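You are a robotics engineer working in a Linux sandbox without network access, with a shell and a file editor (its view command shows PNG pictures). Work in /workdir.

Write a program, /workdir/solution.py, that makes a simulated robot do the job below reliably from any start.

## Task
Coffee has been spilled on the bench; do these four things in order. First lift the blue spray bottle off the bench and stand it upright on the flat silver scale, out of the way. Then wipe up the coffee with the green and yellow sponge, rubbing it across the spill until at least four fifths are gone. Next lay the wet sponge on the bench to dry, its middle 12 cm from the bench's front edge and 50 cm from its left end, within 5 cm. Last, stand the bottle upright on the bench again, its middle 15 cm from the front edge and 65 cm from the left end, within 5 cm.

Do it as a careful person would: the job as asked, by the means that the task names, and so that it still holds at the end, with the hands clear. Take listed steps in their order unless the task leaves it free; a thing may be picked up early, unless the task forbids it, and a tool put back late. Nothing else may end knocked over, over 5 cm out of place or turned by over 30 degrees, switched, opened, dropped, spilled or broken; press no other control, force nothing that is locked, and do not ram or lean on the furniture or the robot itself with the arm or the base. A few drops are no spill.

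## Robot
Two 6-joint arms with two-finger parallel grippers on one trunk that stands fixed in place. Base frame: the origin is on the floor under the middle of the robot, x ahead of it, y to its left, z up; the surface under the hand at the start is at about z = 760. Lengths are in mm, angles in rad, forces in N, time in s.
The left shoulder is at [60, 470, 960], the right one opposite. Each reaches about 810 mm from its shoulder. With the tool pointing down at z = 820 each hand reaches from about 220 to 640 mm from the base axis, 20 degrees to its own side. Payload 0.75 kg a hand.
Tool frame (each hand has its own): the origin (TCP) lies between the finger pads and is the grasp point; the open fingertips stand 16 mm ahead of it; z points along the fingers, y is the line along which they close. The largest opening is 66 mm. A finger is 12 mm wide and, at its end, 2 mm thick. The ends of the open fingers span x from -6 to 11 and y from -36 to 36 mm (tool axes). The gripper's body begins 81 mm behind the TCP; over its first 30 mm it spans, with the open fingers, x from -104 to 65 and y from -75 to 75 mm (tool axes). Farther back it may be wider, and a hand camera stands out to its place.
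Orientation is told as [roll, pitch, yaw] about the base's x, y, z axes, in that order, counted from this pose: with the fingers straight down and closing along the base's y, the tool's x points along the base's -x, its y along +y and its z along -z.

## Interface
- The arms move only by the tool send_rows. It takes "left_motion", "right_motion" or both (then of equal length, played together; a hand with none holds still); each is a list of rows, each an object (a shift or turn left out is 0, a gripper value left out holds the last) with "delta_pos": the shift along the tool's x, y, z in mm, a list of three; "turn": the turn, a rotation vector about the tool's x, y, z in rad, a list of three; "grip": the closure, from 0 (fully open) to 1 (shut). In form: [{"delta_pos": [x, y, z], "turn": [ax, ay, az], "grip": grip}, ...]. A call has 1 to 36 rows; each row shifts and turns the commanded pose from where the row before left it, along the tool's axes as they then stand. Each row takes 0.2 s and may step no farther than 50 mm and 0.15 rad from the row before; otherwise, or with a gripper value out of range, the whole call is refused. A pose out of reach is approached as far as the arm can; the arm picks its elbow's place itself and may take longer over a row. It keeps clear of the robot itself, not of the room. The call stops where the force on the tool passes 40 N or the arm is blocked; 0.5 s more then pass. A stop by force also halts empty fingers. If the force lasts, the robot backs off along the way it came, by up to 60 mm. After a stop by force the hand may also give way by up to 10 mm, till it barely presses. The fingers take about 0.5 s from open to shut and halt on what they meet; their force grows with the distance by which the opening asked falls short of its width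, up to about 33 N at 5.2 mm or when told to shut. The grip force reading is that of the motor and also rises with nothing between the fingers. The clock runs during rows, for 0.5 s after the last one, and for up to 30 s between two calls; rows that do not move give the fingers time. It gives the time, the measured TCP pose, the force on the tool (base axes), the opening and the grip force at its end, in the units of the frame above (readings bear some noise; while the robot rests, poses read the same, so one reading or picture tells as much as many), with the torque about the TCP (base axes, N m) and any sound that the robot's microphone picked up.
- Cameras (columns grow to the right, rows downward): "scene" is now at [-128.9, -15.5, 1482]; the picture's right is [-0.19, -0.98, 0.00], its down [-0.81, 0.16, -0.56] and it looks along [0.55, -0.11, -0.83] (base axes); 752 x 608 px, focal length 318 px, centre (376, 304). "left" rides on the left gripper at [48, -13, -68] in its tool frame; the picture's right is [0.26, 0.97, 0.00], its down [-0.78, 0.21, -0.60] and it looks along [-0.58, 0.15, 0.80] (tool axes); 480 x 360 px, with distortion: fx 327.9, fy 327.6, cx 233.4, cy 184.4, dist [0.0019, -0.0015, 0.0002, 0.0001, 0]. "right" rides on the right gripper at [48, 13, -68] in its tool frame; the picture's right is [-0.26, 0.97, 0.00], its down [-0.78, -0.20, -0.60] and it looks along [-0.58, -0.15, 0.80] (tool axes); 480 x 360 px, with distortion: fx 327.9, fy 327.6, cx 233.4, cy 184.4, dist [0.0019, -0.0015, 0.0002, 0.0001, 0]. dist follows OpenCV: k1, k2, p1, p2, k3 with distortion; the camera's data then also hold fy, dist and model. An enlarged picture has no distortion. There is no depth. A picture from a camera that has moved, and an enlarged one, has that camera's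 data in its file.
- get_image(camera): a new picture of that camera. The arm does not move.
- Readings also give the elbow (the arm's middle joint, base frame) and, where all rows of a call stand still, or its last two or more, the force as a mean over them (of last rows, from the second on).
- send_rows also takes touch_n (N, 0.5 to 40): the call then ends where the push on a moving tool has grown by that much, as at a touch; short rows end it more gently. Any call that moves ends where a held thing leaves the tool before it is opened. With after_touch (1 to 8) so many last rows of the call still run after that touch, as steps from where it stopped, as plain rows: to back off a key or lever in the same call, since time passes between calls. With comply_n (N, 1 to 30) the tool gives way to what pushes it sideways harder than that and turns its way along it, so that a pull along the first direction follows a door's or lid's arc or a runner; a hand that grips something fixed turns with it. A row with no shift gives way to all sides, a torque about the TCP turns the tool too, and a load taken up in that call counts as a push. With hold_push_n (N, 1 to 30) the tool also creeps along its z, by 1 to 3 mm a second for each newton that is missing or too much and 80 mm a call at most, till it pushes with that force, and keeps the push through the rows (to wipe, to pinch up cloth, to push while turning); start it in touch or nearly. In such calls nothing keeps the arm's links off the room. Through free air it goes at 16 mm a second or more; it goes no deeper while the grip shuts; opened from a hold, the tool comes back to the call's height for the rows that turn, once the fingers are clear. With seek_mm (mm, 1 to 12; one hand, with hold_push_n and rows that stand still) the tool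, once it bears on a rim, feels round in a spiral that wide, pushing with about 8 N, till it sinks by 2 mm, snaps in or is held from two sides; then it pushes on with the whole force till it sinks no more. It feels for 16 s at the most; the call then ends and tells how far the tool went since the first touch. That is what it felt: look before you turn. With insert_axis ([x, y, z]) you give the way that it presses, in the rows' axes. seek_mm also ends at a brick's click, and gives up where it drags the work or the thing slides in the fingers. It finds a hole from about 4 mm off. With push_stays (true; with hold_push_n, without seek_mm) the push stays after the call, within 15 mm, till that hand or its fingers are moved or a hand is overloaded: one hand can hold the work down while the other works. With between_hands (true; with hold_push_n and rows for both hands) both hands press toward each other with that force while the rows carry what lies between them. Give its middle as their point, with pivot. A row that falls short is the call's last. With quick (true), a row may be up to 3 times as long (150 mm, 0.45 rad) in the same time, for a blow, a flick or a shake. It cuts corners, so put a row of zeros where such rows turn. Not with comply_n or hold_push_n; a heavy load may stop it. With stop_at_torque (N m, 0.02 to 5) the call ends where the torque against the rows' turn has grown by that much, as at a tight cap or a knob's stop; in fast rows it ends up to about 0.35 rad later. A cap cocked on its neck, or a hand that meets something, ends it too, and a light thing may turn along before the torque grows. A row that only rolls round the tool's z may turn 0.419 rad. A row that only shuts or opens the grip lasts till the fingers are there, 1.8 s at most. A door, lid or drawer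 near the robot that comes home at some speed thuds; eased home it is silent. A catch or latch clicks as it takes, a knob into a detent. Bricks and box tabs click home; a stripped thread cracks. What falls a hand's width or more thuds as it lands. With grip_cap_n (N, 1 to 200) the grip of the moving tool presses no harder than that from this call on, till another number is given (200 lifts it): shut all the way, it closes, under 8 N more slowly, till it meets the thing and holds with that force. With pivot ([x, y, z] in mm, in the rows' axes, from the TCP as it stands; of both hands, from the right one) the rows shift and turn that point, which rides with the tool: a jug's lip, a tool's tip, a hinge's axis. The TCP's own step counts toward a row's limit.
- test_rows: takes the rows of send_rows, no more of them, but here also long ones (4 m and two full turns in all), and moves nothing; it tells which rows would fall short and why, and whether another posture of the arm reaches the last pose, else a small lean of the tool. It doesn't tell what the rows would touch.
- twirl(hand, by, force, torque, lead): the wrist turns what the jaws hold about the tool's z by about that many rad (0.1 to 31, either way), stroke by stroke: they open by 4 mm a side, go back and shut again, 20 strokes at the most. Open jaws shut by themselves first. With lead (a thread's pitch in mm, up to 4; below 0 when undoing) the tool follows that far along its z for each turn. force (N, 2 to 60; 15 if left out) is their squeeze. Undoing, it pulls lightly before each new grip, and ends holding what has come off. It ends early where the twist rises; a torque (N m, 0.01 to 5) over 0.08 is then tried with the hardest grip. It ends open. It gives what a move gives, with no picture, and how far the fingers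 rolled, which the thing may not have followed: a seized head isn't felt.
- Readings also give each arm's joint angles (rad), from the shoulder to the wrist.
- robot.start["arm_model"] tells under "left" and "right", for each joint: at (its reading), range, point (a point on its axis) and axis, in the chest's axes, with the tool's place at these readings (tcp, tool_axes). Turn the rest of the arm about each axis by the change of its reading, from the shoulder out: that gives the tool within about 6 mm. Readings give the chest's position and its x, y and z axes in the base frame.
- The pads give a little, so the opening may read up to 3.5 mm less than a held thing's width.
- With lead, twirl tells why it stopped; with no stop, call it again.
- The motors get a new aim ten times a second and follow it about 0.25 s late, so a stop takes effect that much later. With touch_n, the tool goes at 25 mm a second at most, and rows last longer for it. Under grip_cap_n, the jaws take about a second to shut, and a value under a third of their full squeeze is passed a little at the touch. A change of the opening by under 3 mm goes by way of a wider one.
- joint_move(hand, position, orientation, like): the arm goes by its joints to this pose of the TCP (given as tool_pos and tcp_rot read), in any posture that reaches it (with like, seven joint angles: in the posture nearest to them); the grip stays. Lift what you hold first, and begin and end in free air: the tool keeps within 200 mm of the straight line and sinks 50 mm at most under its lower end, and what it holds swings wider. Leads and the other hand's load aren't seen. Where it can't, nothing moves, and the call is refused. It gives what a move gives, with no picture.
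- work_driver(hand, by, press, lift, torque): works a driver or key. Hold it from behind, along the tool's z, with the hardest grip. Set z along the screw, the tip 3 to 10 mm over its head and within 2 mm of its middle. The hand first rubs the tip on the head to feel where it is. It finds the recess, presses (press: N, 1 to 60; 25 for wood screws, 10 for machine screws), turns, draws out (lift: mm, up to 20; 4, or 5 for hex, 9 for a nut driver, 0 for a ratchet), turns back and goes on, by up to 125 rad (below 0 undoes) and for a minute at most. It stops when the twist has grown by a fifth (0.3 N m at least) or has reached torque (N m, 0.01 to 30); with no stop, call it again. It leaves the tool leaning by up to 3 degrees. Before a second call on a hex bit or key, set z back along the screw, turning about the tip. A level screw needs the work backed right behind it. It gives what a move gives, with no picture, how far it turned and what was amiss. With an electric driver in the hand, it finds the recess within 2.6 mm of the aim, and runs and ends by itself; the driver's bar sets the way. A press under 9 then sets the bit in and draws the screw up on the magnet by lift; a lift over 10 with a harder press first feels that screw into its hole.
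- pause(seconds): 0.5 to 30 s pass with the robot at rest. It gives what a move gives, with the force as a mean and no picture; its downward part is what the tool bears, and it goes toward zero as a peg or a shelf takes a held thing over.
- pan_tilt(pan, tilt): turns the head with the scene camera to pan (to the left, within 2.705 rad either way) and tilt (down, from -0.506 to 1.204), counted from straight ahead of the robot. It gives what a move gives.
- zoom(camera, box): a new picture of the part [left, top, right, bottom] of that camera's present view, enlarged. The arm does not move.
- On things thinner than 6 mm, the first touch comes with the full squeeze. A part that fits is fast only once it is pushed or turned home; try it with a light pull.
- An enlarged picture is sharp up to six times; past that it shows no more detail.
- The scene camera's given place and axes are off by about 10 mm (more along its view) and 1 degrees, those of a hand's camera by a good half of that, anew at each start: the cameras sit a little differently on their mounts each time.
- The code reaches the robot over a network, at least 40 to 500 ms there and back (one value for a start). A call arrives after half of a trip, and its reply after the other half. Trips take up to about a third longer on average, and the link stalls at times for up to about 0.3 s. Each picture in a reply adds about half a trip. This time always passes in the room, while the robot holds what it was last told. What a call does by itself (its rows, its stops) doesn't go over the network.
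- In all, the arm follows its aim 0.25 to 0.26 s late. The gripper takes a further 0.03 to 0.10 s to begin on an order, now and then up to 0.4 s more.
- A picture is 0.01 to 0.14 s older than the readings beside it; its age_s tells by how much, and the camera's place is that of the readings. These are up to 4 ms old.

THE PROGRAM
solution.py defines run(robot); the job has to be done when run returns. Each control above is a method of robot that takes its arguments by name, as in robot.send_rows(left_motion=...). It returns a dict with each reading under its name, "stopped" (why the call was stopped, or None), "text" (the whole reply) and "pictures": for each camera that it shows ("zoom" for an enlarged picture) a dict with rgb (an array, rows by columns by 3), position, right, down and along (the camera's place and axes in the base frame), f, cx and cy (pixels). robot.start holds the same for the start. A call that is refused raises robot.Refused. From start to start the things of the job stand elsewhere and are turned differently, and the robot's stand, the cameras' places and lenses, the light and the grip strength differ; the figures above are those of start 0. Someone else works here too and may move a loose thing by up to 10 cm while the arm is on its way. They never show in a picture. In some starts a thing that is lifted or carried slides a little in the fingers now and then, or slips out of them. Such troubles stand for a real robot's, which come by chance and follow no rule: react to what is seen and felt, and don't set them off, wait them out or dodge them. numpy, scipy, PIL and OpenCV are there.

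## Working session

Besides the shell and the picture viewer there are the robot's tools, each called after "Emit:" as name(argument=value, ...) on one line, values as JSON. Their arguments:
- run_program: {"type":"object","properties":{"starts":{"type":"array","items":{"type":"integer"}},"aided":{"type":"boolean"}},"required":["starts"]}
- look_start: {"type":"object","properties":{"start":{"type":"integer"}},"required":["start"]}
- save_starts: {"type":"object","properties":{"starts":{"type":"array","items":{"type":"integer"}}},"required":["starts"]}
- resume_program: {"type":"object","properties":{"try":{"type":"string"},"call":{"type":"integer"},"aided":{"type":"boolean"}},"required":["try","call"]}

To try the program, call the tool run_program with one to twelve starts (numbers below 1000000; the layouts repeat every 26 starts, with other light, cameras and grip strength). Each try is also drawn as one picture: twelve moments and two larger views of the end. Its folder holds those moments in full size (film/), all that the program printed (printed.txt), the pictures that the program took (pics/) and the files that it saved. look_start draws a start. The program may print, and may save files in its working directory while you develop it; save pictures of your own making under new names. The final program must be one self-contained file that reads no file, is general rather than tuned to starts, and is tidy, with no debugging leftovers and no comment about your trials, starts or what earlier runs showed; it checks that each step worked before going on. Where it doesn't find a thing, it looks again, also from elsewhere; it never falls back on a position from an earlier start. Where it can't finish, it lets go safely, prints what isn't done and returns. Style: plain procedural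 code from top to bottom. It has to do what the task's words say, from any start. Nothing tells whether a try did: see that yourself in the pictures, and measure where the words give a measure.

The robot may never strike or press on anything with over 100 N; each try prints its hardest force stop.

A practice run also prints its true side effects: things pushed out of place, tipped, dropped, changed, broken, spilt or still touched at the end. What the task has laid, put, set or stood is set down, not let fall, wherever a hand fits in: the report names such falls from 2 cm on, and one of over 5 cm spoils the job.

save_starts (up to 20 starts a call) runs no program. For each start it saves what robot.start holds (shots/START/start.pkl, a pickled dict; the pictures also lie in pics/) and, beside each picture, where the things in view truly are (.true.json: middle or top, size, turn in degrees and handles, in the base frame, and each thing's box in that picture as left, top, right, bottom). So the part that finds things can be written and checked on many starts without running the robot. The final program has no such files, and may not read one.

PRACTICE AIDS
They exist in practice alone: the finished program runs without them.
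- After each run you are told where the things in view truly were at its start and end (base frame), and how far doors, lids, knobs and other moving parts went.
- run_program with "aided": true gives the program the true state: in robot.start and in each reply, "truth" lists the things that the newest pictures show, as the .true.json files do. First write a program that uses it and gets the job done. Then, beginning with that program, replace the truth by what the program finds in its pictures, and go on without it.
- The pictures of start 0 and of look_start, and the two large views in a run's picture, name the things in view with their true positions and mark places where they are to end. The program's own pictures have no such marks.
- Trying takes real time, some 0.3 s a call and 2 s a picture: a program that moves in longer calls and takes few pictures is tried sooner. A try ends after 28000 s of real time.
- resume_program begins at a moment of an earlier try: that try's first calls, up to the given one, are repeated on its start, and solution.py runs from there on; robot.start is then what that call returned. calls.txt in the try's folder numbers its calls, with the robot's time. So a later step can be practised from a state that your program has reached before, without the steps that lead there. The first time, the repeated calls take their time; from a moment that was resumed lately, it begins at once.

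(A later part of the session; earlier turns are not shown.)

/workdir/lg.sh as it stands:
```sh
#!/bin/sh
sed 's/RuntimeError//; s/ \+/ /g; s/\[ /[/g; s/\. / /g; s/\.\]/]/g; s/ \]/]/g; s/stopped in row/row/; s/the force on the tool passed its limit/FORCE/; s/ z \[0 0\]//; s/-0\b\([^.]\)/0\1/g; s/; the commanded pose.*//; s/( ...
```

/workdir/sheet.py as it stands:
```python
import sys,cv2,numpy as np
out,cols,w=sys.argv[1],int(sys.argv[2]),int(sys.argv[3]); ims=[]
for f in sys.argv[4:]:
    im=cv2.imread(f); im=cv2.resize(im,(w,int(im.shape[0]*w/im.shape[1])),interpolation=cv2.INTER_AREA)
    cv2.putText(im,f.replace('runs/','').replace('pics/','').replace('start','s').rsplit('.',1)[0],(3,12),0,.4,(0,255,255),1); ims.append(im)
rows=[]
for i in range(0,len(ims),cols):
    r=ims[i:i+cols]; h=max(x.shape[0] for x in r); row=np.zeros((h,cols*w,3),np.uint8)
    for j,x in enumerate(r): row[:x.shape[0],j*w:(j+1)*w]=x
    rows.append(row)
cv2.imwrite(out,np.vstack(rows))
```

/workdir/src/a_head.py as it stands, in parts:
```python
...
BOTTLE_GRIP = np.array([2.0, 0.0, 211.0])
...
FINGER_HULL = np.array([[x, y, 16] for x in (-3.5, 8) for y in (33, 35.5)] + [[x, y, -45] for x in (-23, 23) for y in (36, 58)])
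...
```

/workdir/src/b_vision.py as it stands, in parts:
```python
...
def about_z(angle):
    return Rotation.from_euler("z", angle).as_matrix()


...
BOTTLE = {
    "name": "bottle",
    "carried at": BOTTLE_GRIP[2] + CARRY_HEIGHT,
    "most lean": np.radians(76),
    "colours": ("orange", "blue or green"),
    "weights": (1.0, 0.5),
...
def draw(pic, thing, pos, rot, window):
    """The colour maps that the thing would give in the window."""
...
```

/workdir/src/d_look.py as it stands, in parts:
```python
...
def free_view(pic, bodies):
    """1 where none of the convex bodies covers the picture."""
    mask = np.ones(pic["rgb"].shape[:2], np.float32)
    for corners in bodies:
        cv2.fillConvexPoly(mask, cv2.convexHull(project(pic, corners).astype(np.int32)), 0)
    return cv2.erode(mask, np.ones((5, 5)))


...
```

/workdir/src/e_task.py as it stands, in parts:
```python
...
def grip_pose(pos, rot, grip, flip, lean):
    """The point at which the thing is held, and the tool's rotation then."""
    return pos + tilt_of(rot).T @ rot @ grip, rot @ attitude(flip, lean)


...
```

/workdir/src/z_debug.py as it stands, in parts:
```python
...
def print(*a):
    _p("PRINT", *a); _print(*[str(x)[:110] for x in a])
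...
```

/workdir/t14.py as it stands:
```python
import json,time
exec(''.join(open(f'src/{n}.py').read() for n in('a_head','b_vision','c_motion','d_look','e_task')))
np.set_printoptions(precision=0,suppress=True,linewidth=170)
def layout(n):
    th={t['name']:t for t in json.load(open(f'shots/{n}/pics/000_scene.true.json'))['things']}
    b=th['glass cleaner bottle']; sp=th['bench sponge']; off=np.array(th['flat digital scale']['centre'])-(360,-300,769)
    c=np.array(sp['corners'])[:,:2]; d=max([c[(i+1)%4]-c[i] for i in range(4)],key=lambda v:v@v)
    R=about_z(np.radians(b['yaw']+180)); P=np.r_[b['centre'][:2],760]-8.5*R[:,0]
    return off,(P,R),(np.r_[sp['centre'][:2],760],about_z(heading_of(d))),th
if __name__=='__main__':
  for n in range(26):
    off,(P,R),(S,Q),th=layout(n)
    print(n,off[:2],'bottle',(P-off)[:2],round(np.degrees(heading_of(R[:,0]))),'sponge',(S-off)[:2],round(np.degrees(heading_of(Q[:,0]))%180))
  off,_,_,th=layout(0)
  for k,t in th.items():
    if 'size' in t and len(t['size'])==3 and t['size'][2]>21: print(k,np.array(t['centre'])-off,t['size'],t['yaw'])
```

Emit:
run_program(starts=[30,34,35,37,40,41,42,43], aided=true)

```text
start 30: the program ran to its end; ended at 199 s after 109 calls; force stops 0; side effects: none; picture: runs/029_start30/film.png
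truly, at the start (base frame, mm): glass cleaner bottle middle [424.0, -16.0, 872.0], turned -170.0 degrees; flat digital scale pan top [378.0, -200.0, 778.0], turned -90.0 degrees; bench sponge middle [409.0, 288.0, 776.0]; bench front top [410.0, -350.0, 760.0], turned -90.0 degrees; flat digital scale middle [360.0, -200.0, 769.0], turned -90.0 degrees; flat digital scale tare button middle [274.0, -255.0, 779.0], slid to -0.0 (shut 0.0, open 2.0); thin hex bolt middle [516.0, -42.0, 768.0], turned -12.0 degrees; black hex nut middle [520.0, -83.0, 767.0], turned -70.0 degrees; undersize washer middle [519.0, -122.0, 765.0], turned -90.0 degrees; pen middle [525.0, 100.0, 765.0], turned -94.0 degrees; blue goods tray middle [540.0, -80.0, 771.0], turned -90.0 degrees; ink pad middle [528.0, 310.0, 767.0], turned -90.0 degrees; long hex bolt middle [560.0, -40.0, 769.0], turned 10.0 degrees; large washer middle [560.0, -120.0, 765.0], turned -90.0 degrees; count key middle [625.0, 181.0, 804.0], slid to -0.0 (shut 0.0, open 4.0); measure key middle [625.0, 127.0, 804.0], slid to -0.0 (shut 0.0, open 4.0)
truly, at the end (base frame, mm): glass cleaner bottle middle [374.0, 7.0, 872.0], turned -146.0 degrees; flat digital scale pan top [378.0, -200.0, 778.0], turned -90.0 degrees; bench sponge middle [347.0, 151.0, 776.0]; bench front top [410.0, -350.0, 760.0], turned -90.0 degrees; blue dust cloth middle [350.0, 489.0, 764.0], its own corners [[234.0, 593.0, 764.0], [245.0, 376.0, 763.0], [463.0, 387.0, 767.0], [453.0, 602.0, 765.0]], 100% lying open; flat digital scale tare button middle [274.0, -255.0, 779.0], slid to -0.0 (shut 0.0, open 2.0); old yellow lot card middle [528.0, 520.0, 760.0], its own corners [[493.0, 585.0, 760.0], [487.0, 458.0, 760.0], [563.0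, 454.0, 760.0], [569.0, 581.0, 760.0]], 100% lying open; ink pad middle [528.0, 310.0, 767.0], turned -90.0 degrees; red reject tray middle [594.0, -412.0, 774.0], turned -90.0 degrees; flat digital scale middle [360.0, -200.0, 769.0], turned -90.0 degrees; white lot card middle [620.0, 480.0, 760.0], turned -86.0 degrees; green pass tray middle [594.0, -335.0, 774.0], turned -90.0 degrees; ink pad lid middle [602.0, 310.0, 765.0], turned to 182.0 degrees (shut 0.0, open 182.0)
truly, parts that move: flat digital scale tare button slides from 0 (shut) to 2 (open) mm: -0 at the start, -0 to -0 on the way, -0 at the end; count key slides from 0 (shut) to 4 (open) mm: -0 at the start, -0 to -0 on the way, -0 at the end; measure key slides from 0 (shut) to 4 (open) mm: -0 at the start, -0 to -0 on the way, -0 at the end; ink pad lid turns from 0 (shut) to 182 (open) degrees: 182 at the start, 182 to 182 on the way, 182 at the end; glass cleaner bottle trigger turns from 0 (shut) to 20 (open) degrees: -0 at the start, -0 to -0 on the way, -0 at the end; clear lot key slides from 0 (shut) to 4 (open) mm: -0 at the start, -0 to -0 on the way, -0 at the end; add to lot key slides from 0 (shut) to 4 (open) mm: -0 at the start, -0 to -0 on the way, -0 at the end; field knob turns from -35 (shut) to 35 (open) degrees: -35 at the start, -35 to -35 on the way, -35 at the end
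Starting afresh, as the bottle is not where it was seen
All four steps are done.

start 34: the program ran to its end; ended at 193 s after 94 calls; force stops 0; side effects: none; picture: runs/029_start34/film.png
truly, at the start (base frame, mm): glass cleaner bottle middle [417.0, -135.0, 872.0], turned -65.0 degrees; flat digital scale pan top [378.0, -300.0, 778.0], turned -90.0 degrees; bench sponge middle [340.0, 191.0, 776.0]; bench front top [410.0, -450.0, 760.0], turned -90.0 degrees; glass cleaner bottle trigger middle [405.0, -108.0, 940.0], turned to -0.0 degrees (shut 0.0, open 20.0); flat digital scale middle [360.0, -300.0, 769.0], turned -90.0 degrees; flat digital scale tare button middle [274.0, -355.0, 779.0], slid to -0.0 (shut 0.0, open 2.0); pen middle [525.0, 0.0, 765.0], turned -94.0 degrees; ink pad middle [528.0, 210.0, 767.0], turned -90.0 degrees; undersize washer middle [519.0, -222.0, 765.0], turned -90.0 degrees; black hex nut middle [520.0, -183.0, 767.0], turned -70.0 degrees; thin hex bolt middle [516.0, -142.0, 768.0], turned -12.0 degrees; count key middle [625.0, 81.0, 804.0], slid to -0.0 (shut 0.0, open 4.0); measure key middle [625.0, 27.0, 804.0], slid to -0.0 (shut 0.0, open 4.0); blue goods tray middle [540.0, -180.0, 771.0], turned -90.0 degrees; add to lot key middle [625.0, -27.0, 804.0], slid to -0.0 (shut 0.0, open 4.0)
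truly, at the end (base frame, mm): glass cleaner bottle middle [371.0, -76.0, 872.0], turned -119.0 degrees; flat digital scale pan top [378.0, -300.0, 778.0], turned -90.0 degrees; bench sponge middle [354.0, 77.0, 776.0]; bench front top [410.0, -450.0, 760.0], turned -90.0 degrees; blue dust cloth middle [350.0, 389.0, 764.0], its own corners [[234.0, 493.0, 764.0], [245.0, 276.0, 763.0], [463.0, 287.0, 767.0], [453.0, 502.0, 765.0]], 100% lying open; flat digital scale tare button middle [274.0, -355.0, 779.0], slid to -0.0 (shut 0.0, open 2.0); flat digital scale middle [360.0, -300.0, 769.0], turned -90.0 degrees; old yellow lot card middle [528.0, 420.0, 760.0], its own corners [[493.0, 485.0, 760.0], [487.0, 358.0, 760.0], [563.0, 354.0, 760.0], [569.0, 481.0, 760.0]], 100% lying open; red reject tray middle [594.0, -512.0, 774.0], turned -90.0 degrees; green pass tray middle [594.0, -435.0, 774.0], turned -90.0 degrees; ink pad middle [528.0, 210.0, 767.0], turned -90.0 degrees; white lot card middle [620.0, 380.0, 760.0], turned -86.0 degrees
truly, parts that move: glass cleaner bottle trigger turns from 0 (shut) to 20 (open) degrees: -0 at the start, -0 to -0 on the way, -0 at the end; flat digital scale tare button slides from 0 (shut) to 2 (open) mm: -0 at the start, -0 to -0 on the way, -0 at the end; count key slides from 0 (shut) to 4 (open) mm: -0 at the start, -0 to -0 on the way, -0 at the end; measure key slides from 0 (shut) to 4 (open) mm: -0 at the start, -0 to -0 on the way, -0 at the end; add to lot key slides from 0 (shut) to 4 (open) mm: -0 at the start, -0 to -0 on the way, -0 at the end; clear lot key slides from 0 (shut) to 4 (open) mm: -0 at the start, -0 to -0 on the way, -0 at the end; field knob turns from -35 (shut) to 35 (open) degrees: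 -35 at the start, -35 to -35 on the way, -35 at the end; ink pad lid turns from 0 (shut) to 182 (open) degrees: 182 at the start, 182 to 182 on the way, 182 at the end
All four steps are done.

start 35: the program ran to its end; ended at 204 s after 98 calls; force stops 0; side effects: none; picture: runs/029_start35/film.png
truly, at the start (base frame, mm): glass cleaner bottle middle [425.0, -36.0, 872.0], turned -4.0 degrees; flat digital scale pan top [378.0, -200.0, 778.0], turned -90.0 degrees; bench sponge middle [422.0, 88.0, 776.0]; bench front top [410.0, -350.0, 760.0], turned -90.0 degrees; glass cleaner bottle trigger middle [394.0, -35.0, 940.0], turned to -0.0 degrees (shut 0.0, open 20.0); flat digital scale middle [360.0, -200.0, 769.0], turned -90.0 degrees; flat digital scale tare button middle [274.0, -255.0, 779.0], slid to -0.0 (shut 0.0, open 2.0); undersize washer middle [519.0, -122.0, 765.0], turned -90.0 degrees; black hex nut middle [520.0, -83.0, 767.0], turned -70.0 degrees; blue goods tray middle [540.0, -80.0, 771.0], turned -90.0 degrees; large washer middle [560.0, -120.0, 765.0], turned -90.0 degrees; long hex bolt middle [560.0, -40.0, 769.0], turned 10.0 degrees; pen middle [525.0, 100.0, 765.0], turned -94.0 degrees; grey console cable middle [635.0, -134.0, 765.0]; clear lot key middle [625.0, 19.0, 804.0], slid to -0.0 (shut 0.0, open 4.0); green pass tray middle [594.0, -335.0, 774.0], turned -90.0 degrees
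truly, at the end (base frame, mm): glass cleaner bottle middle [365.0, 4.0, 872.0], turned 45.0 degrees; flat digital scale pan top [378.0, -200.0, 778.0], turned -90.0 degrees; bench sponge middle [341.0, 159.0, 776.0]; bench front top [410.0, -350.0, 760.0], turned -90.0 degrees; blue dust cloth middle [350.0, 489.0, 764.0], its own corners [[234.0, 593.0, 764.0], [245.0, 376.0, 763.0], [463.0, 387.0, 767.0], [453.0, 602.0, 765.0]], 100% lying open; flat digital scale tare button middle [274.0, -255.0, 779.0], slid to -0.0 (shut 0.0, open 2.0); old yellow lot card middle [528.0, 520.0, 760.0], its own corners [[493.0, 585.0, 760.0], [487.0, 459.0, 760.0], [563.0, 455.0, 760.0], [569.0, 581.0, 760.0]], 100% lying open; ink pad middle [528.0, 310.0, 767.0], turned -90.0 degrees; red reject tray middle [594.0, -412.0, 774.0], turned -90.0 degrees; flat digital scale middle [360.0, -200.0, 769.0], turned -90.0 degrees; white lot card middle [620.0, 480.0, 760.0], turned -86.0 degrees; green pass tray middle [594.0, -335.0, 774.0], turned -90.0 degrees; ink pad lid middle [602.0, 310.0, 765.0], turned to 182.0 degrees (shut 0.0, open 182.0)
truly, parts that move: glass cleaner bottle trigger turns from 0 (shut) to 20 (open) degrees: -0 at the start, -0 to -0 on the way, -0 at the end; flat digital scale tare button slides from 0 (shut) to 2 (open) mm: -0 at the start, -0 to -0 on the way, -0 at the end; clear lot key slides from 0 (shut) to 4 (open) mm: -0 at the start, -0 to -0 on the way, -0 at the end; ink pad lid turns from 0 (shut) to 182 (open) degrees: 182 at the start, 182 to 182 on the way, 182 at the end; add to lot key slides from 0 (shut) to 4 (open) mm: -0 at the start, -0 to -0 on the way, -0 at the end; field knob turns from -35 (shut) to 35 (open) degrees: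 -35 at the start, -35 to -35 on the way, -35 at the end; measure key slides from 0 (shut) to 4 (open) mm: -0 at the start, -0 to -0 on the way, -0 at the end; top lamp switch turns from -22 (shut) to 22 (open) degrees: 22 at the start, 22 to 22 on the way, 22 at the end
All four steps are done.

start 37: the program ran to its end; ended at 235 s after 114 calls; force stops 0; side effects: none; picture: runs/029_start37/film.png
truly, at the start (base frame, mm): glass cleaner bottle middle [425.0, -11.0, 872.0], turned -72.0 degrees; flat digital scale pan top [378.0, -200.0, 778.0], turned -90.0 degrees; bench sponge middle [410.0, 218.0, 776.0]; bench front top [410.0, -350.0, 760.0], turned -90.0 degrees; glass cleaner bottle trigger middle [416.0, 18.0, 940.0], turned to -0.0 degrees (shut 0.0, open 20.0); flat digital scale middle [360.0, -200.0, 769.0], turned -90.0 degrees; flat digital scale tare button middle [274.0, -255.0, 779.0], slid to -0.0 (shut 0.0, open 2.0); undersize washer middle [519.0, -122.0, 765.0], turned -90.0 degrees; black hex nut middle [520.0, -83.0, 767.0], turned -70.0 degrees; blue goods tray middle [540.0, -80.0, 771.0], turned -90.0 degrees; thin hex bolt middle [516.0, -42.0, 768.0], turned -12.0 degrees; large washer middle [560.0, -120.0, 765.0], turned -90.0 degrees; pen middle [525.0, 100.0, 765.0], turned -94.0 degrees; long hex bolt middle [560.0, -40.0, 769.0], turned 10.0 degrees; ink pad middle [528.0, 310.0, 767.0], turned -90.0 degrees; count key middle [625.0, 181.0, 804.0], slid to -0.0 (shut 0.0, open 4.0)
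truly, at the end (base frame, mm): glass cleaner bottle middle [370.0, -3.0, 872.0], turned -120.0 degrees; flat digital scale pan top [378.0, -200.0, 778.0], turned -90.0 degrees; bench sponge middle [340.0, 135.0, 776.0]; bench front top [410.0, -350.0, 760.0], turned -90.0 degrees; blue dust cloth middle [350.0, 489.0, 764.0], its own corners [[234.0, 593.0, 764.0], [245.0, 376.0, 763.0], [463.0, 387.0, 767.0], [453.0, 602.0, 765.0]], 100% lying open; flat digital scale tare button middle [274.0, -255.0, 779.0], slid to -0.0 (shut 0.0, open 2.0); old yellow lot card middle [528.0, 520.0, 760.0], its own corners [[493.0, 585.0, 760.0], [487.0, 458.0, 760.0], [563.0, 454.0, 760.0], [569.0, 581.0, 760.0]], 100% lying open; ink pad middle [528.0, 310.0, 767.0], turned -90.0 degrees; red reject tray middle [594.0, -412.0, 774.0], turned -90.0 degrees; flat digital scale middle [360.0, -200.0, 769.0], turned -90.0 degrees; white lot card middle [620.0, 480.0, 760.0], turned -86.0 degrees; green pass tray middle [594.0, -335.0, 774.0], turned -90.0 degrees; ink pad lid middle [602.0, 310.0, 765.0], turned to 182.0 degrees (shut 0.0, open 182.0)
truly, parts that move: glass cleaner bottle trigger turns from 0 (shut) to 20 (open) degrees: -0 at the start, -0 to -0 on the way, -0 at the end; flat digital scale tare button slides from 0 (shut) to 2 (open) mm: -0 at the start, -0 to -0 on the way, -0 at the end; count key slides from 0 (shut) to 4 (open) mm: -0 at the start, -0 to -0 on the way, -0 at the end; ink pad lid turns from 0 (shut) to 182 (open) degrees: 182 at the start, 182 to 182 on the way, 182 at the end; clear lot key slides from 0 (shut) to 4 (open) mm: -0 at the start, -0 to -0 on the way, -0 at the end; add to lot key slides from 0 (shut) to 4 (open) mm: -0 at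 the start, -0 to -0 on the way, -0 at the end; measure key slides from 0 (shut) to 4 (open) mm: -0 at the start, -0 to -0 on the way, -0 at the end; field knob turns from -35 (shut) to 35 (open) degrees: -35 at the start, -35 to -35 on the way, -35 at the end
Starting afresh, as the right arm was stopped: stopped in row 7 (right hand): the held thing left the tool; th
All four steps are done.

start 40: the program ran to its end; ended at 300 s after 167 calls; force stops 0; side effects: none; picture: runs/029_start40/film.png
truly, at the start (base frame, mm): glass cleaner bottle middle [412.0, -82.0, 872.0], turned -91.0 degrees; flat digital scale pan top [378.0, -250.0, 778.0], turned -90.0 degrees; bench sponge middle [353.0, 99.0, 776.0]; bench front top [410.0, -400.0, 760.0], turned -90.0 degrees; glass cleaner bottle trigger middle [413.0, -51.0, 940.0], turned to -0.0 degrees (shut 0.0, open 20.0); flat digital scale middle [360.0, -250.0, 769.0], turned -90.0 degrees; undersize washer middle [519.0, -172.0, 765.0], turned -90.0 degrees; black hex nut middle [520.0, -133.0, 767.0], turned -70.0 degrees; pen middle [525.0, 50.0, 765.0], turned -94.0 degrees; thin hex bolt middle [516.0, -92.0, 768.0], turned -12.0 degrees; blue goods tray middle [540.0, -130.0, 771.0], turned -90.0 degrees; large washer middle [560.0, -170.0, 765.0], turned -90.0 degrees; long hex bolt middle [560.0, -90.0, 769.0], turned 10.0 degrees; ink pad middle [528.0, 260.0, 767.0], turned -90.0 degrees; measure key middle [625.0, 77.0, 804.0], slid to -0.0 (shut 0.0, open 4.0); count key middle [625.0, 131.0, 804.0], slid to -0.0 (shut 0.0, open 4.0)
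truly, at the end (base frame, mm): glass cleaner bottle middle [384.0, -29.0, 872.0], turned -109.0 degrees; flat digital scale pan top [378.0, -250.0, 778.0], turned -90.0 degrees; bench sponge middle [339.0, 104.0, 776.0]; bench front top [410.0, -400.0, 760.0], turned -90.0 degrees; blue dust cloth middle [350.0, 439.0, 764.0], its own corners [[234.0, 543.0, 764.0], [245.0, 326.0, 763.0], [463.0, 337.0, 767.0], [453.0, 552.0, 765.0]], 100% lying open; flat digital scale tare button middle [274.0, -305.0, 779.0], slid to -0.0 (shut 0.0, open 2.0); old yellow lot card middle [528.0, 470.0, 760.0], its own corners [[493.0, 535.0, 760.0], [487.0, 408.0, 760.0], [563.0, 404.0, 760.0], [569.0, 531.0, 760.0]], 100% lying open; flat digital scale middle [360.0, -250.0, 769.0], turned -90.0 degrees; red reject tray middle [594.0, -462.0, 774.0], turned -90.0 degrees; ink pad middle [528.0, 260.0, 767.0], turned -90.0 degrees; green pass tray middle [594.0, -385.0, 774.0], turned -90.0 degrees; white lot card middle [620.0, 430.0, 760.0], turned -86.0 degrees
truly, parts that move: glass cleaner bottle trigger turns from 0 (shut) to 20 (open) degrees: -0 at the start, -0 to -0 on the way, -0 at the end; measure key slides from 0 (shut) to 4 (open) mm: -0 at the start, -0 to -0 on the way, -0 at the end; count key slides from 0 (shut) to 4 (open) mm: -0 at the start, -0 to -0 on the way, -0 at the end; clear lot key slides from 0 (shut) to 4 (open) mm: -0 at the start, -0 to -0 on the way, -0 at the end; flat digital scale tare button slides from 0 (shut) to 2 (open) mm: -0 at the start, -0 to -0 on the way, -0 at the end; add to lot key slides from 0 (shut) to 4 (open) mm: -0 at the start, -0 to -0 on the way, -0 at the end; ink pad lid turns from 0 (shut) to 182 (open) degrees: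 182 at the start, 182 to 182 on the way, 182 at the end; back light switch turns from -22 (shut) to 22 (open) degrees: 22 at the start, 22 to 22 on the way, 22 at the end
Starting afresh, as the bottle is not where it was seen
Starting afresh, as the bottle is not where it was seen
Starting afresh, as the bottle is not where it was seen
Starting afresh, as the bottle is not where it was seen
All four steps are done.

start 41: the program ran to its end; ended at 234 s after 138 calls; force stops 0; side effects: none; picture: runs/029_start41/film.png
truly, at the start (base frame, mm): glass cleaner bottle middle [480.0, 25.0, 872.0], turned 80.0 degrees; flat digital scale pan top [428.0, -150.0, 778.0], turned -90.0 degrees; bench sponge middle [485.0, 213.0, 776.0]; bench front top [460.0, -300.0, 760.0], turned -90.0 degrees; glass cleaner bottle trigger middle [475.0, -6.0, 940.0], turned to -0.0 degrees (shut 0.0, open 20.0); flat digital scale middle [410.0, -150.0, 769.0], turned -90.0 degrees; flat digital scale tare button middle [324.0, -205.0, 779.0], slid to -0.0 (shut 0.0, open 2.0); undersize washer middle [569.0, -72.0, 765.0], turned -90.0 degrees; black hex nut middle [570.0, -33.0, 767.0], turned -70.0 degrees; thin hex bolt middle [566.0, 8.0, 768.0], turned -12.0 degrees; blue goods tray middle [590.0, -30.0, 771.0], turned -90.0 degrees; large washer middle [610.0, -70.0, 765.0], turned -90.0 degrees; long hex bolt middle [610.0, 10.0, 769.0], turned 10.0 degrees; pen middle [575.0, 150.0, 765.0], turned -94.0 degrees; clear lot key middle [675.0, 69.0, 804.0], slid to -0.0 (shut 0.0, open 4.0); grey console cable middle [685.0, -84.0, 765.0]
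truly, at the end (base frame, mm): glass cleaner bottle middle [418.0, 61.0, 872.0], turned 78.0 degrees; flat digital scale pan top [428.0, -150.0, 778.0], turned -90.0 degrees; bench sponge middle [398.0, 225.0, 776.0]; bench front top [460.0, -300.0, 760.0], turned -90.0 degrees; blue dust cloth middle [400.0, 539.0, 764.0], its own corners [[284.0, 643.0, 764.0], [295.0, 426.0, 763.0], [513.0, 437.0, 767.0], [503.0, 652.0, 765.0]], 100% lying open; ink pad middle [578.0, 360.0, 767.0], turned -90.0 degrees; flat digital scale tare button middle [324.0, -205.0, 779.0], slid to -0.0 (shut 0.0, open 2.0); old yellow lot card middle [578.0, 570.0, 760.0], its own corners [[543.0, 635.0, 760.0], [537.0, 509.0, 760.0], [613.0, 505.0, 760.0], [619.0, 631.0, 760.0]], 100% lying open
truly, parts that move: glass cleaner bottle trigger turns from 0 (shut) to 20 (open) degrees: -0 at the start, -0 to -0 on the way, -0 at the end; flat digital scale tare button slides from 0 (shut) to 2 (open) mm: -0 at the start, -0 to -0 on the way, -0 at the end; clear lot key slides from 0 (shut) to 4 (open) mm: -0 at the start, -0 to -0 on the way, -0 at the end; measure key slides from 0 (shut) to 4 (open) mm: -0 at the start, -0 to -0 on the way, -0 at the end; count key slides from 0 (shut) to 4 (open) mm: -0 at the start, -0 to -0 on the way, -0 at the end; add to lot key slides from 0 (shut) to 4 (open) mm: -0 at the start, -0 to -0 on the way, -0 at the end; back light switch turns from -22 (shut) to 22 (open) degrees: 22 at the start, 22 to 22 on the way, 22 at the end; top lamp switch turns from -22 (shut) to 22 (open) degrees: 22 at the start, 22 to 22 on the way, 22 at the end
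All four steps are done.

start 42: the program ran to its end; ended at 190 s after 98 calls; force stops 0; side effects: none; picture: runs/029_start42/film.png
truly, at the start (base frame, mm): glass cleaner bottle middle [434.0, -38.0, 872.0], turned -88.0 degrees; flat digital scale pan top [378.0, -200.0, 778.0], turned -90.0 degrees; bench sponge middle [337.0, 187.0, 776.0]; bench front top [410.0, -350.0, 760.0], turned -90.0 degrees; glass cleaner bottle trigger middle [433.0, -7.0, 940.0], turned to -0.0 degrees (shut 0.0, open 20.0); flat digital scale middle [360.0, -200.0, 769.0], turned -90.0 degrees; flat digital scale tare button middle [274.0, -255.0, 779.0], slid to -0.0 (shut 0.0, open 2.0); undersize washer middle [519.0, -122.0, 765.0], turned -90.0 degrees; black hex nut middle [520.0, -83.0, 767.0], turned -70.0 degrees; blue goods tray middle [540.0, -80.0, 771.0], turned -90.0 degrees; large washer middle [560.0, -120.0, 765.0], turned -90.0 degrees; pen middle [525.0, 100.0, 765.0], turned -94.0 degrees; long hex bolt middle [560.0, -40.0, 769.0], turned 10.0 degrees; ink pad middle [528.0, 310.0, 767.0], turned -90.0 degrees; count key middle [625.0, 181.0, 804.0], slid to -0.0 (shut 0.0, open 4.0); measure key middle [625.0, 127.0, 804.0], slid to -0.0 (shut 0.0, open 4.0)
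truly, at the end (base frame, mm): glass cleaner bottle middle [375.0, 7.0, 872.0], turned -119.0 degrees; flat digital scale pan top [378.0, -200.0, 778.0], turned -90.0 degrees; bench sponge middle [342.0, 151.0, 776.0]; bench front top [410.0, -350.0, 760.0], turned -90.0 degrees; blue dust cloth middle [350.0, 489.0, 764.0], its own corners [[234.0, 593.0, 764.0], [245.0, 376.0, 763.0], [463.0, 387.0, 767.0], [453.0, 602.0, 765.0]], 100% lying open; flat digital scale tare button middle [274.0, -255.0, 779.0], slid to -0.0 (shut 0.0, open 2.0); old yellow lot card middle [528.0, 520.0, 760.0], its own corners [[493.0, 585.0, 760.0], [487.0, 458.0, 760.0], [563.0, 454.0, 760.0], [569.0, 581.0, 760.0]], 100% lying open; ink pad middle [528.0, 310.0, 767.0], turned -90.0 degrees; red reject tray middle [594.0, -412.0, 774.0], turned -90.0 degrees; flat digital scale middle [360.0, -200.0, 769.0], turned -90.0 degrees; green pass tray middle [594.0, -335.0, 774.0], turned -90.0 degrees; glass cleaner bottle trigger middle [390.0, 34.0, 940.0], turned to -0.0 degrees (shut 0.0, open 20.0); white lot card middle [620.0, 480.0, 760.0], turned -86.0 degrees; ink pad lid middle [602.0, 310.0, 765.0], turned to 182.0 degrees (shut 0.0, open 182.0)
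truly, parts that move: glass cleaner bottle trigger turns from 0 (shut) to 20 (open) degrees: -0 at the start, -0 to -0 on the way, -0 at the end; flat digital scale tare button slides from 0 (shut) to 2 (open) mm: -0 at the start, -0 to -0 on the way, -0 at the end; count key slides from 0 (shut) to 4 (open) mm: -0 at the start, -0 to -0 on the way, -0 at the end; measure key slides from 0 (shut) to 4 (open) mm: -0 at the start, -0 to -0 on the way, -0 at the end; ink pad lid turns from 0 (shut) to 182 (open) degrees: 182 at the start, 182 to 182 on the way, 182 at the end; clear lot key slides from 0 (shut) to 4 (open) mm: -0 at the start, -0 to -0 on the way, -0 at the end; add to lot key slides from 0 (shut) to 4 (open) mm: -0 at the start, -0 to -0 on the way, -0 at the end; field knob turns from -35 (shut) to 35 (open) degrees: -35 at the start, -35 to -35 on the way, -35 at the end
All four steps are done.

start 43: the program ran to its end; ended at 183 s after 108 calls; force stops 0; side effects: none; picture: runs/029_start43/film.png
truly, at the start (base frame, mm): glass cleaner bottle middle [404.0, -118.0, 872.0], turned -83.0 degrees; flat digital scale pan top [378.0, -300.0, 778.0], turned -90.0 degrees; bench sponge middle [317.0, 144.0, 776.0]; bench front top [410.0, -450.0, 760.0], turned -90.0 degrees; glass cleaner bottle trigger middle [400.0, -87.0, 940.0], turned to -0.0 degrees (shut 0.0, open 20.0); flat digital scale middle [360.0, -300.0, 769.0], turned -90.0 degrees; flat digital scale tare button middle [274.0, -355.0, 779.0], slid to -0.0 (shut 0.0, open 2.0); undersize washer middle [519.0, -222.0, 765.0], turned -90.0 degrees; black hex nut middle [520.0, -183.0, 767.0], turned -70.0 degrees; large washer middle [560.0, -220.0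, 765.0], turned -90.0 degrees; blue goods tray middle [540.0, -180.0, 771.0], turned -90.0 degrees; pen middle [525.0, 0.0, 765.0], turned -94.0 degrees; thin hex bolt middle [516.0, -142.0, 768.0], turned -12.0 degrees; long hex bolt middle [560.0, -140.0, 769.0], turned 10.0 degrees; green pass tray middle [594.0, -435.0, 774.0], turned -90.0 degrees; ink pad middle [528.0, 210.0, 767.0], turned -90.0 degrees
truly, at the end (base frame, mm): glass cleaner bottle middle [380.0, -79.0, 872.0], turned -124.0 degrees; flat digital scale pan top [378.0, -300.0, 778.0], turned -90.0 degrees; bench sponge middle [341.0, 65.0, 776.0]; bench front top [410.0, -450.0, 760.0], turned -90.0 degrees; blue dust cloth middle [350.0, 389.0, 764.0], its own corners [[234.0, 493.0, 764.0], [245.0, 276.0, 763.0], [463.0, 287.0, 767.0], [453.0, 502.0, 765.0]], 100% lying open; flat digital scale tare button middle [274.0, -355.0, 779.0], slid to -0.0 (shut 0.0, open 2.0); flat digital scale middle [360.0, -300.0, 769.0], turned -90.0 degrees; old yellow lot card middle [528.0, 420.0, 760.0], its own corners [[493.0, 485.0, 760.0], [487.0, 358.0, 760.0], [563.0, 354.0, 760.0], [569.0, 481.0, 760.0]], 100% lying open; red reject tray middle [594.0, -512.0, 774.0], turned -90.0 degrees; green pass tray middle [594.0, -435.0, 774.0], turned -90.0 degrees; white lot card middle [620.0, 380.0, 760.0], turned -86.0 degrees; ink pad middle [528.0, 210.0, 767.0], turned -90.0 degrees
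truly, parts that move: glass cleaner bottle trigger turns from 0 (shut) to 20 (open) degrees: -0 at the start, -0 to -0 on the way, -0 at the end; flat digital scale tare button slides from 0 (shut) to 2 (open) mm: -0 at the start, -0 to -0 on the way, -0 at the end; clear lot key slides from 0 (shut) to 4 (open) mm: -0 at the start, -0 to -0 on the way, -0 at the end; add to lot key slides from 0 (shut) to 4 (open) mm: -0 at the start, -0 to -0 on the way, -0 at the end; measure key slides from 0 (shut) to 4 (open) mm: -0 at the start, -0 to -0 on the way, -0 at the end; field knob turns from -35 (shut) to 35 (open) degrees: -35 at the start, -35 to -35 on the way, -35 at the end; ink pad lid turns from 0 (shut) to 182 (open) degrees: 182 at the start, 182 to 182 on the way, 182 at the end; count key slides from 0 (shut) to 4 (open) mm: -0 at the start, -0 to -0 on the way, -0 at the end
All four steps are done.
```

```bash
cd /workdir && for r in 029_start30 029_start40; do echo $r; ./lg.sh $r | grep "find_bottle\|plan_carry\|measure" | cut -c1-160 | head -22; done; echo; ./lg.sh 029_start37 | grep -B7 -A9 "PRINT Starting" | cut -c1-150
```

```text
029_start30
[14.4 c8] find_bottle -> ([405 -4.5 760], <yaw 9.0>) fit0 q [78 80] err [-10.6 12.8 0.5]
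[14.4 c8] plan_carry -> ((right, 0.00, 0.99, 0.26), [370.9 -183 778]) 
[25.3 c10] measure -> ([415.3 -29.5 759.1], <yaw 8.8 z [0.5 -1]>) d [10.2 -24.9 -0.9] in tool [-124.2 -22.2 91.6] fit1 q [78 78] err [-0.3 -12.2 -0.5]
[31.1 c13] measure -> ([416.1 -33.2 756.8], <yaw 8.0 z [0.9 -0.9]>) d [0.9 -3.7 -2.3] in tool [-43.5 -3.4 82.4] fit2 q [71 81] err [0.6 -16 -2.9]
[60.8 c33] find_bottle -> ([361.4 -170.7 778], <yaw 17.1>) fit6 q [84 69] err [-9.5 13.8 0.5]
[60.8 c38] plan_carry -> ((left, 0.00, 0.26, -0.79), [335.8 15.7 760]) 
[71.4 c41] measure -> ([415 285.7 762.4], <yaw 22.0 z [-2.2 -1.1]>) d [18.3 -14 2.4] in tool [-41.8 4.9 109.1] fit8 q [100 72] err [6 -2.3 2.4]
[75.2 c43] measure -> ([416.2 285.9 763.6], <yaw 21.5 z [-2.2 -1.2]>) d [1.2 0.2 1.2] in tool [8.1 1.1 40.3] fit9 q [100 82] err [7.2 -2.1 3.6]
[85.1 c47] measure -> ([406.4 301.7 762.6], <yaw 22.0 z [-2 -1.1]>) d [-2.1 -3.7 -1.2] in tool [1.7 -1.2 6.8] fit10 q [99 67] err [2.4 -5.3 2.6]
[136.3 c76] find_bottle -> ([361.4 -170.8 778], <yaw 17.2>) fit13 q [85 69] err [-9.5 13.8 0.5]
[136.3 c76] plan_carry -> ((right, 0.00, 0.66, 1.05), [363.6 13.4 760]) 
[144.2 c78] measure -> ([373.6 -193.6 776.6], <yaw 16.9 z [1.1 -1.8]>) d [12.2 -22.8 -1.4] in tool [-120.5 -24.3 94.2] fit14 q [84 71] err [2.7 -9.1 -1]
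[148.3 c80] measure RAISED ('the bottle is not where it was seen') fit15 q [0 85] 
[156.0 c85] find_bottle -> ([361.4 -170.7 778], <yaw 17.1>) fit16 q [85 69] err [-9.5 13.8 0.5]
[156.0 c85] plan_carry -> ((right, 0.00, 0.83, 0.52), [363.6 13.4 760]) 
[163.3 c87] measure -> ([377.7 -190.3 777.2], <yaw 16.8 z [1.5 -1.9]>) d [16.3 -19.6 -0.8] in tool [-121.4 -23.4 93.2] fit17 q [90 69] err [6.8 -5.8 -0.5]
[168.7 c90] measure -> ([371.6 -194.9 776], <yaw 15.4 z [2.3 -1.1]>) d [-6.1 -4.6 -1.2] in tool [-34 -2.8 75.2] fit18 q [71 74] err [0.8 -10.6 -1.8]
[198.1 c109] find_bottle -> ([355.5 13.7 760], <yaw 32.7>) fit22 q [82 80] err [-11.3 11.3 0.5]
029_start40
[12.8 c7] find_bottle -> ([412.6 -85.2 760], <yaw 85.9>) fit0 q [86 77] err [1.3 5.3 0.5]
[12.8 c7] plan_carry -> ((right, 0.00, 0.66, 1.57), [375.7 -239.6 778]) 
[23.1 c9] measure -> ([411.8 -103.9 756.8], <yaw 84.6 z [-0.8 3]>) d [-0.9 -18.8 -3.2] in tool [-114.5 -9.3 88] fit1 q [72 72] err [0.6 -13.5 -3.1]
[26.4 c11] measure RAISED ('the bottle is not where it was seen') fit2 q [31 34] 
[36.2 c17] find_bottle -> ([412.5 -85.2 760], <yaw 85.6>) fit3 q [86 76] err [1.1 5.3 0.5]
[36.2 c17] plan_carry -> ((right, 0.00, 0.50, 1.31), [375.7 -239.6 778]) 
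[42.8 c19] measure -> ([417.7 -100.2 756.2], <yaw 85.0 z [-1.3 3.2]>) d [5.2 -15 -3.8] in tool [-119.2 -9.7 95.2] fit4 q [76 74] err [6.4 -9.8 -3.7]
[47.2 c21] measure -> ([409.6 -98 756.3], <yaw 85.4 z [-0.3 3.8]>) d [-8.1 2.2 0] in tool [-34.5 7.1 73.5] fit5 q [50 67] err [-1.7 -7.6 -3.8]
[83.0 c46] find_bottle -> ([363.4 -238.5 778], <yaw 70.9>) fit9 q [86 63] err [-9.8 6.5 0.5]
[86.8 c52] plan_carry -> ((left, 0.00, 0.44, -1.31), [345.5 -37.3 760]) 
[97.2 c55] measure -> ([354.2 97.4 760.7], <yaw 10.0 z [-0.4 -0.1]>) d [-3.7 -10.3 0.7] in tool [-33.9 4.5 106.8] fit11 q [99 85] err [1.2 -1.6 0.7]
[100.8 c57] measure -> ([352.8 98.3 761.6], <yaw 9.7 z [-0.5 0]>) d [-1.4 0.9 0.9] in tool [12.1 2.3 38.8] fit12 q [100 0] err [-0.2 -0.7 1.6]
[110.6 c61] measure -> ([357.5 81.2 761.6], <yaw 12.1 z [0.1 0.3]>) d [1.2 3.7 0] in tool [-6.3 0.8 3.2] fit13 q [96 87] err [-0.5 -1.8 1.6]
[170.1 c94] find_bottle -> ([363.3 -238.6 778], <yaw 71.6>) fit16 q [86 63] err [-10 6.5 0.5]
[170.1 c94] plan_carry -> ((right, 0.00, 0.50, 1.05), [373.4 -30 760]) 
[179.5 c96] measure -> ([371.3 -269.8 776.4], <yaw 74.8 z [2.7 1.1]>) d [8 -31.2 -1.6] in tool [-94 -5.5 89.7] fit17 q [72 70] err [-2.4 -24.6 -1.4]
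[182.1 c98] measure RAISED ('the bottle is not where it was seen') fit18 q [0 75] 
[197.9 c109] find_bottle -> ([363.5 -238.5 778], <yaw 72.0>) fit19 q [86 63] err [-9.9 6.6 0.5]
[197.9 c109] plan_carry -> ((right, 0.00, 0.66, 1.31), [373.4 -30 760]) 
[203.5 c111] measure -> ([390.6 -259.1 776.2], <yaw 70.2 z [-1 2.3]>) d [27.1 -20.6 -1.8] in tool [-141.5 -29.1 102.7] fit20 q [81 70] err [17.4 -14.1 -1.6]
[207.3 c113] measure RAISED ('the bottle is not where it was seen') fit21 q [0 50] 
[224.6 c125] find_bottle -> ([363.4 -238.5 778], <yaw 71.8>) fit22 q [86 63] err [-10 6.6 0.5]

[32.8 c14] measure -> ([417.3 -11.1 757.8], <yaw 105.7 z [0.1 1]>) d [-10.8 7.2 -0.5] in tool [-56.6 7.9 91.9] fit2 q [80 70] err [-10 8.1 -1.8]
[37.7 c15] move r at [420.9 -24 966.2] err [0.3 -1.3 -2.6] rot 0.5 w 492 F [-2 -3 -7] op 66.0
[39.2 c16] set_grip -> 24.30 [421.6 -23.1 967.8] 21.5
[39.2 c17] sight_bottle -> ([457.8 -23.6 760], <yaw 105.8 z [0 0]>) d [40.5 -12.5 0] fit3 q [91 79] err [31.5 -4.4 -0.5]
[41.2 c18] move r at [420.4 -24.1 967.8] err [-1.2 -1 -12] rot 1.1 w 493 F [-2 1 -7] op 24.0
[43.8 c19] send RAISED ('the right arm was stopped: row 7 (right hand): the held thing left the tool
[43.8 c19] move RAISED ('the right arm was stopped: row 7 (right hand): the held thing left the tool
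[43.8 c19] PRINT Starting afresh, as the right arm was stopped: row 7 (right hand): the held thing left the tool
[45.4 c20] set_grip -> 65.70 [421.2 -22.8 1018.8] 0.1
[47.4 c21] move r at [440.7 -90.3 1044] err [0.9 0.2 -4.9] rot 0.5 w 492 F [17 9 -3] op 65.7
[55.2 c22] move r at [307.8 -500.8 1070.4] err [-2.2 -0.8 0.4] rot 1.0 w 398 F [-7 2 -8] op 65.7
[55.2 c22] let_go 
[55.2 c23] find_scale -> ([398.3 -207.6 778], <yaw 1.6>) 
[55.2 c25] find_bottle -> ([453.2 -25.2 760], <yaw 103.8>) fit4 q [88 79] err [31.2 -3.9 0.5]
[55.2 c25] plan_carry -> ((right, 0.00, 1.16, 1.83), [416.3 -207.1 778]) 
[62.9 c26] move r at [374 -153.9 1017.3] err [-0.9 -0.8 -4.7] rot 1.3 w 461 F [-10 -10 -5] op 65.7
[62.9 c27] measure -> ([424.7 -16.5 758.7], <yaw 102.8 z [-0.3 1.2]>) d [-28.5 8.7 -1.3] in tool [-122.3 29.1 91.7] fit5 q [83 75] err [2.8 4.8 -0.9]
```

```bash
cd /workdir && ./lg.sh 029_start40 | grep "RAISED" | cut -c1-120; python3 sheet.py /tmp/s.png 3 480 runs/029_start30/fit_15.jpg runs/029_start30/fit_18.jpg runs/029_start40/fit_02.jpg runs/029_start40/fit_18.jpg runs/029_start40/fit_21.jpg runs/029_start40/fit_24.jpg
```

```text
[26.4 c11] measure RAISED ('the bottle is not where it was seen') fit2 q [31 34] 
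[182.1 c98] measure RAISED ('the bottle is not where it was seen') fit18 q [0 75] 
[207.3 c113] measure RAISED ('the bottle is not where it was seen') fit21 q [0 50] 
[236.5 c130] measure RAISED ('the bottle is not where it was seen') fit24 q [57 0] 
```

View /tmp/s.png

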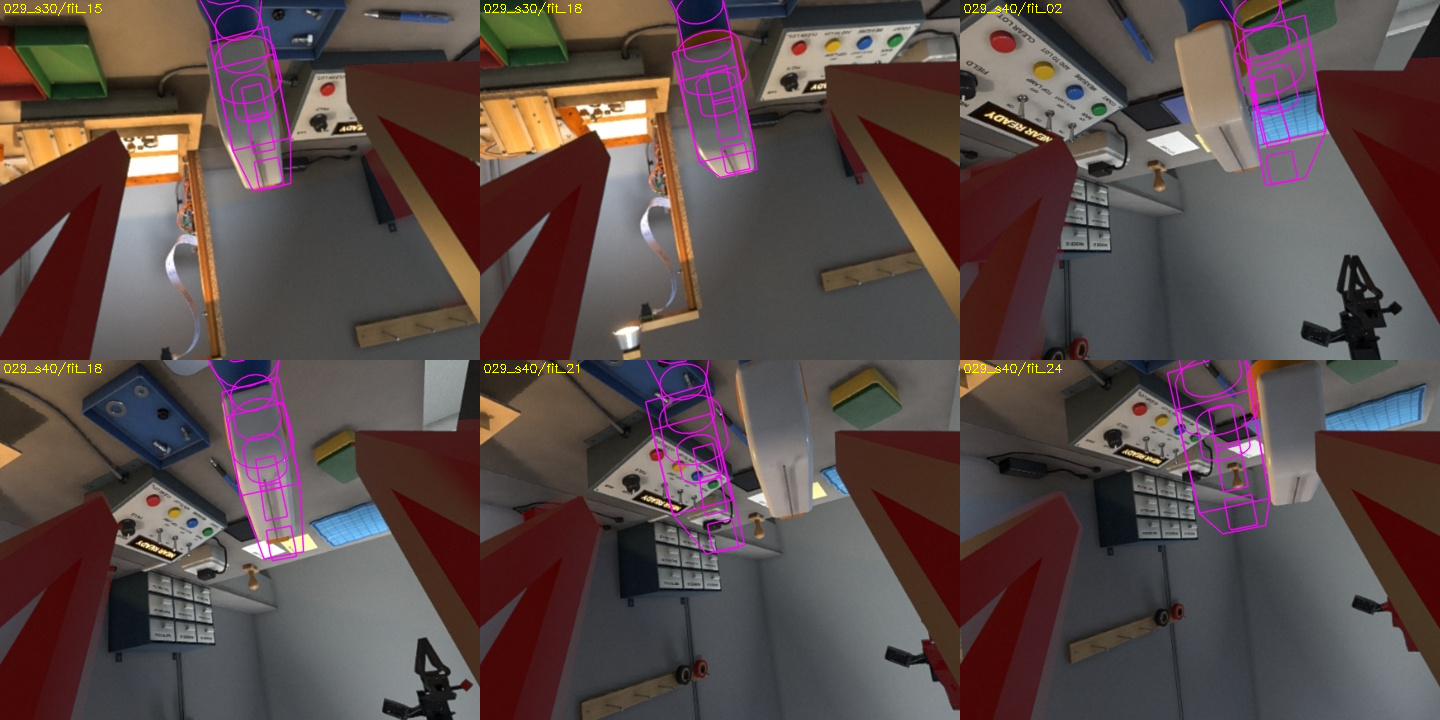

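```bash
cd /workdir && cat > t32.py <<'EOF'
exec(open('t14.py').read().split("if __name__")[0])
A = np.array([[-0.26, 0.97, 0.0], [-0.78, -0.20, -0.60], [-0.58, -0.15, 0.80]])
def area(lean, off, orbit=0.0):
    tcp, tool = grip_pose(np.zeros(3), np.eye(3), BOTTLE_GRIP, 0.0, lean)
    p = tcp + tool @ off; O = about_z(orbit); p, tool = O @ p, O @ tool
    pic = dict(rgb=np.zeros((360, 480, 3), np.uint8), position=p + tool @ (48, 13, -68), right=tool @ A[0], down=tool @ A[1], along=tool @ A[2], f=328., cx=233., cy=184.)
    win = dict(seen=np.zeros((90, 120, 2)), low=np.zeros(2), scale=np.ones(2) / 4)
    free = cv2.resize(free_view(pic, [p + FINGER_HULL * (1, s, 1) @ tool.T for s in (1, -1)]), (120, 90))
    return (draw(pic, BOTTLE, np.zeros(3), np.eye(3), win) * free[..., None]).sum(axis=(0, 1)) * 16 / 100
for name, f, orbit in (('now', lambda l: (35 + 30 * np.sin(l) ** 4, 0, -55 - 30 * np.sin(l)), 0), ('y22', lambda l: (35 + 30 * np.sin(l) ** 4, 22, -55 - 30 * np.sin(l)), 0),
                ('y30 x60', lambda l: (60, 30, -55 - 30 * np.sin(l)), 0), ('y25 x75', lambda l: (75, 25, -55 - 20 * np.sin(l)), 0), ('y0 x75', lambda l: (75, 0, -55 - 20 * np.sin(l)), 0), ('orb', lambda l: (50, 0, -55 - 30 * np.sin(l)), -0.35)):
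    print(name)
    for lean in np.radians([10, 29, 38, 57, 76]):
        print('  ', round(np.degrees(lean)), ' '.join(str(area(lean, np.array(f(lean)) + (0, e, 0), orbit)) for e in (-20, -10, 0, 10, 20)))
EOF
python3 t32.py
```

```text
now
   10 [ 4. 34.] [ 3. 35.] [ 6. 41.] [ 8. 48.] [10. 54.]
   29 [ 3. 24.] [ 2. 26.] [ 5. 30.] [ 7. 35.] [ 9. 40.]
   38 [ 3. 25.] [ 1. 28.] [ 4. 31.] [ 6. 34.] [ 9. 38.]
   57 [20. 33.] [19. 36.] [20. 38.] [20. 41.] [21. 45.]
   76 [32. 50.] [31. 53.] [31. 57.] [30. 61.] [30. 66.]
y22
   10 [ 7. 42.] [ 8. 49.] [10. 56.] [13. 63.] [16. 70.]
   29 [ 5. 31.] [ 7. 36.] [ 9. 41.] [12. 47.] [16. 52.]
   38 [ 5. 32.] [ 7. 35.] [ 9. 39.] [12. 43.] [16. 48.]
   57 [20. 39.] [20. 42.] [22. 46.] [23. 49.] [25. 54.]
   76 [31. 58.] [30. 62.] [30. 67.] [31. 73.] [32. 79.]
y30 x60
   10 [ 6. 69.] [ 8. 73.] [10. 76.] [12. 80.] [15. 84.]
   29 [ 5. 68.] [ 7. 71.] [ 9. 75.] [12. 80.] [15. 85.]
   38 [ 8. 62.] [10. 66.] [12. 70.] [15. 75.] [17. 80.]
   57 [20. 55.] [21. 59.] [23. 63.] [24. 68.] [26. 73.]
   76 [31. 59.] [31. 64.] [31. 69.] [32. 75.] [34. 81.]
y25 x75
   10 [ 5. 73.] [ 6. 75.] [ 8. 76.] [10. 79.] [12. 81.]
   29 [ 5. 85.] [ 7. 88.] [ 9. 91.] [11. 95.] [13. 99.]
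   38 [10. 83.] [11. 86.] [13. 90.] [15. 95.] [17. 99.]
   57 [22. 81.] [22. 86.] [23. 91.] [24. 96.] [ 26. 103.]
   76 [23. 96.] [ 23. 102.] [ 24. 108.] [ 25. 116.] [ 26. 125.]
y0 x75
   10 [ 3. 74.] [ 2. 73.] [ 4. 73.] [ 5. 74.] [ 7. 75.]
   29 [ 3. 81.] [ 3. 82.] [ 4. 84.] [ 6. 86.] [ 8. 89.]
   38 [ 9. 77.] [ 8. 79.] [ 9. 82.] [11. 85.] [12. 88.]
   57 [23. 73.] [23. 76.] [22. 79.] [22. 83.] [23. 88.]
   76 [24. 84.] [24. 88.] [23. 93.] [23. 99.] [ 23. 104.]
orb
   10 [10. 63.] [13. 68.] [15. 73.] [18. 78.] [20. 83.]
   29 [13. 49.] [16. 54.] [20. 58.] [23. 64.] [26. 69.]
   38 [16. 41.] [19. 45.] [23. 49.] [26. 54.] [29. 58.]
   57 [28. 33.] [31. 36.] [34. 40.] [37. 43.] [40. 47.]
   76 [39. 36.] [41. 39.] [44. 43.] [46. 47.] [48. 51.]
```

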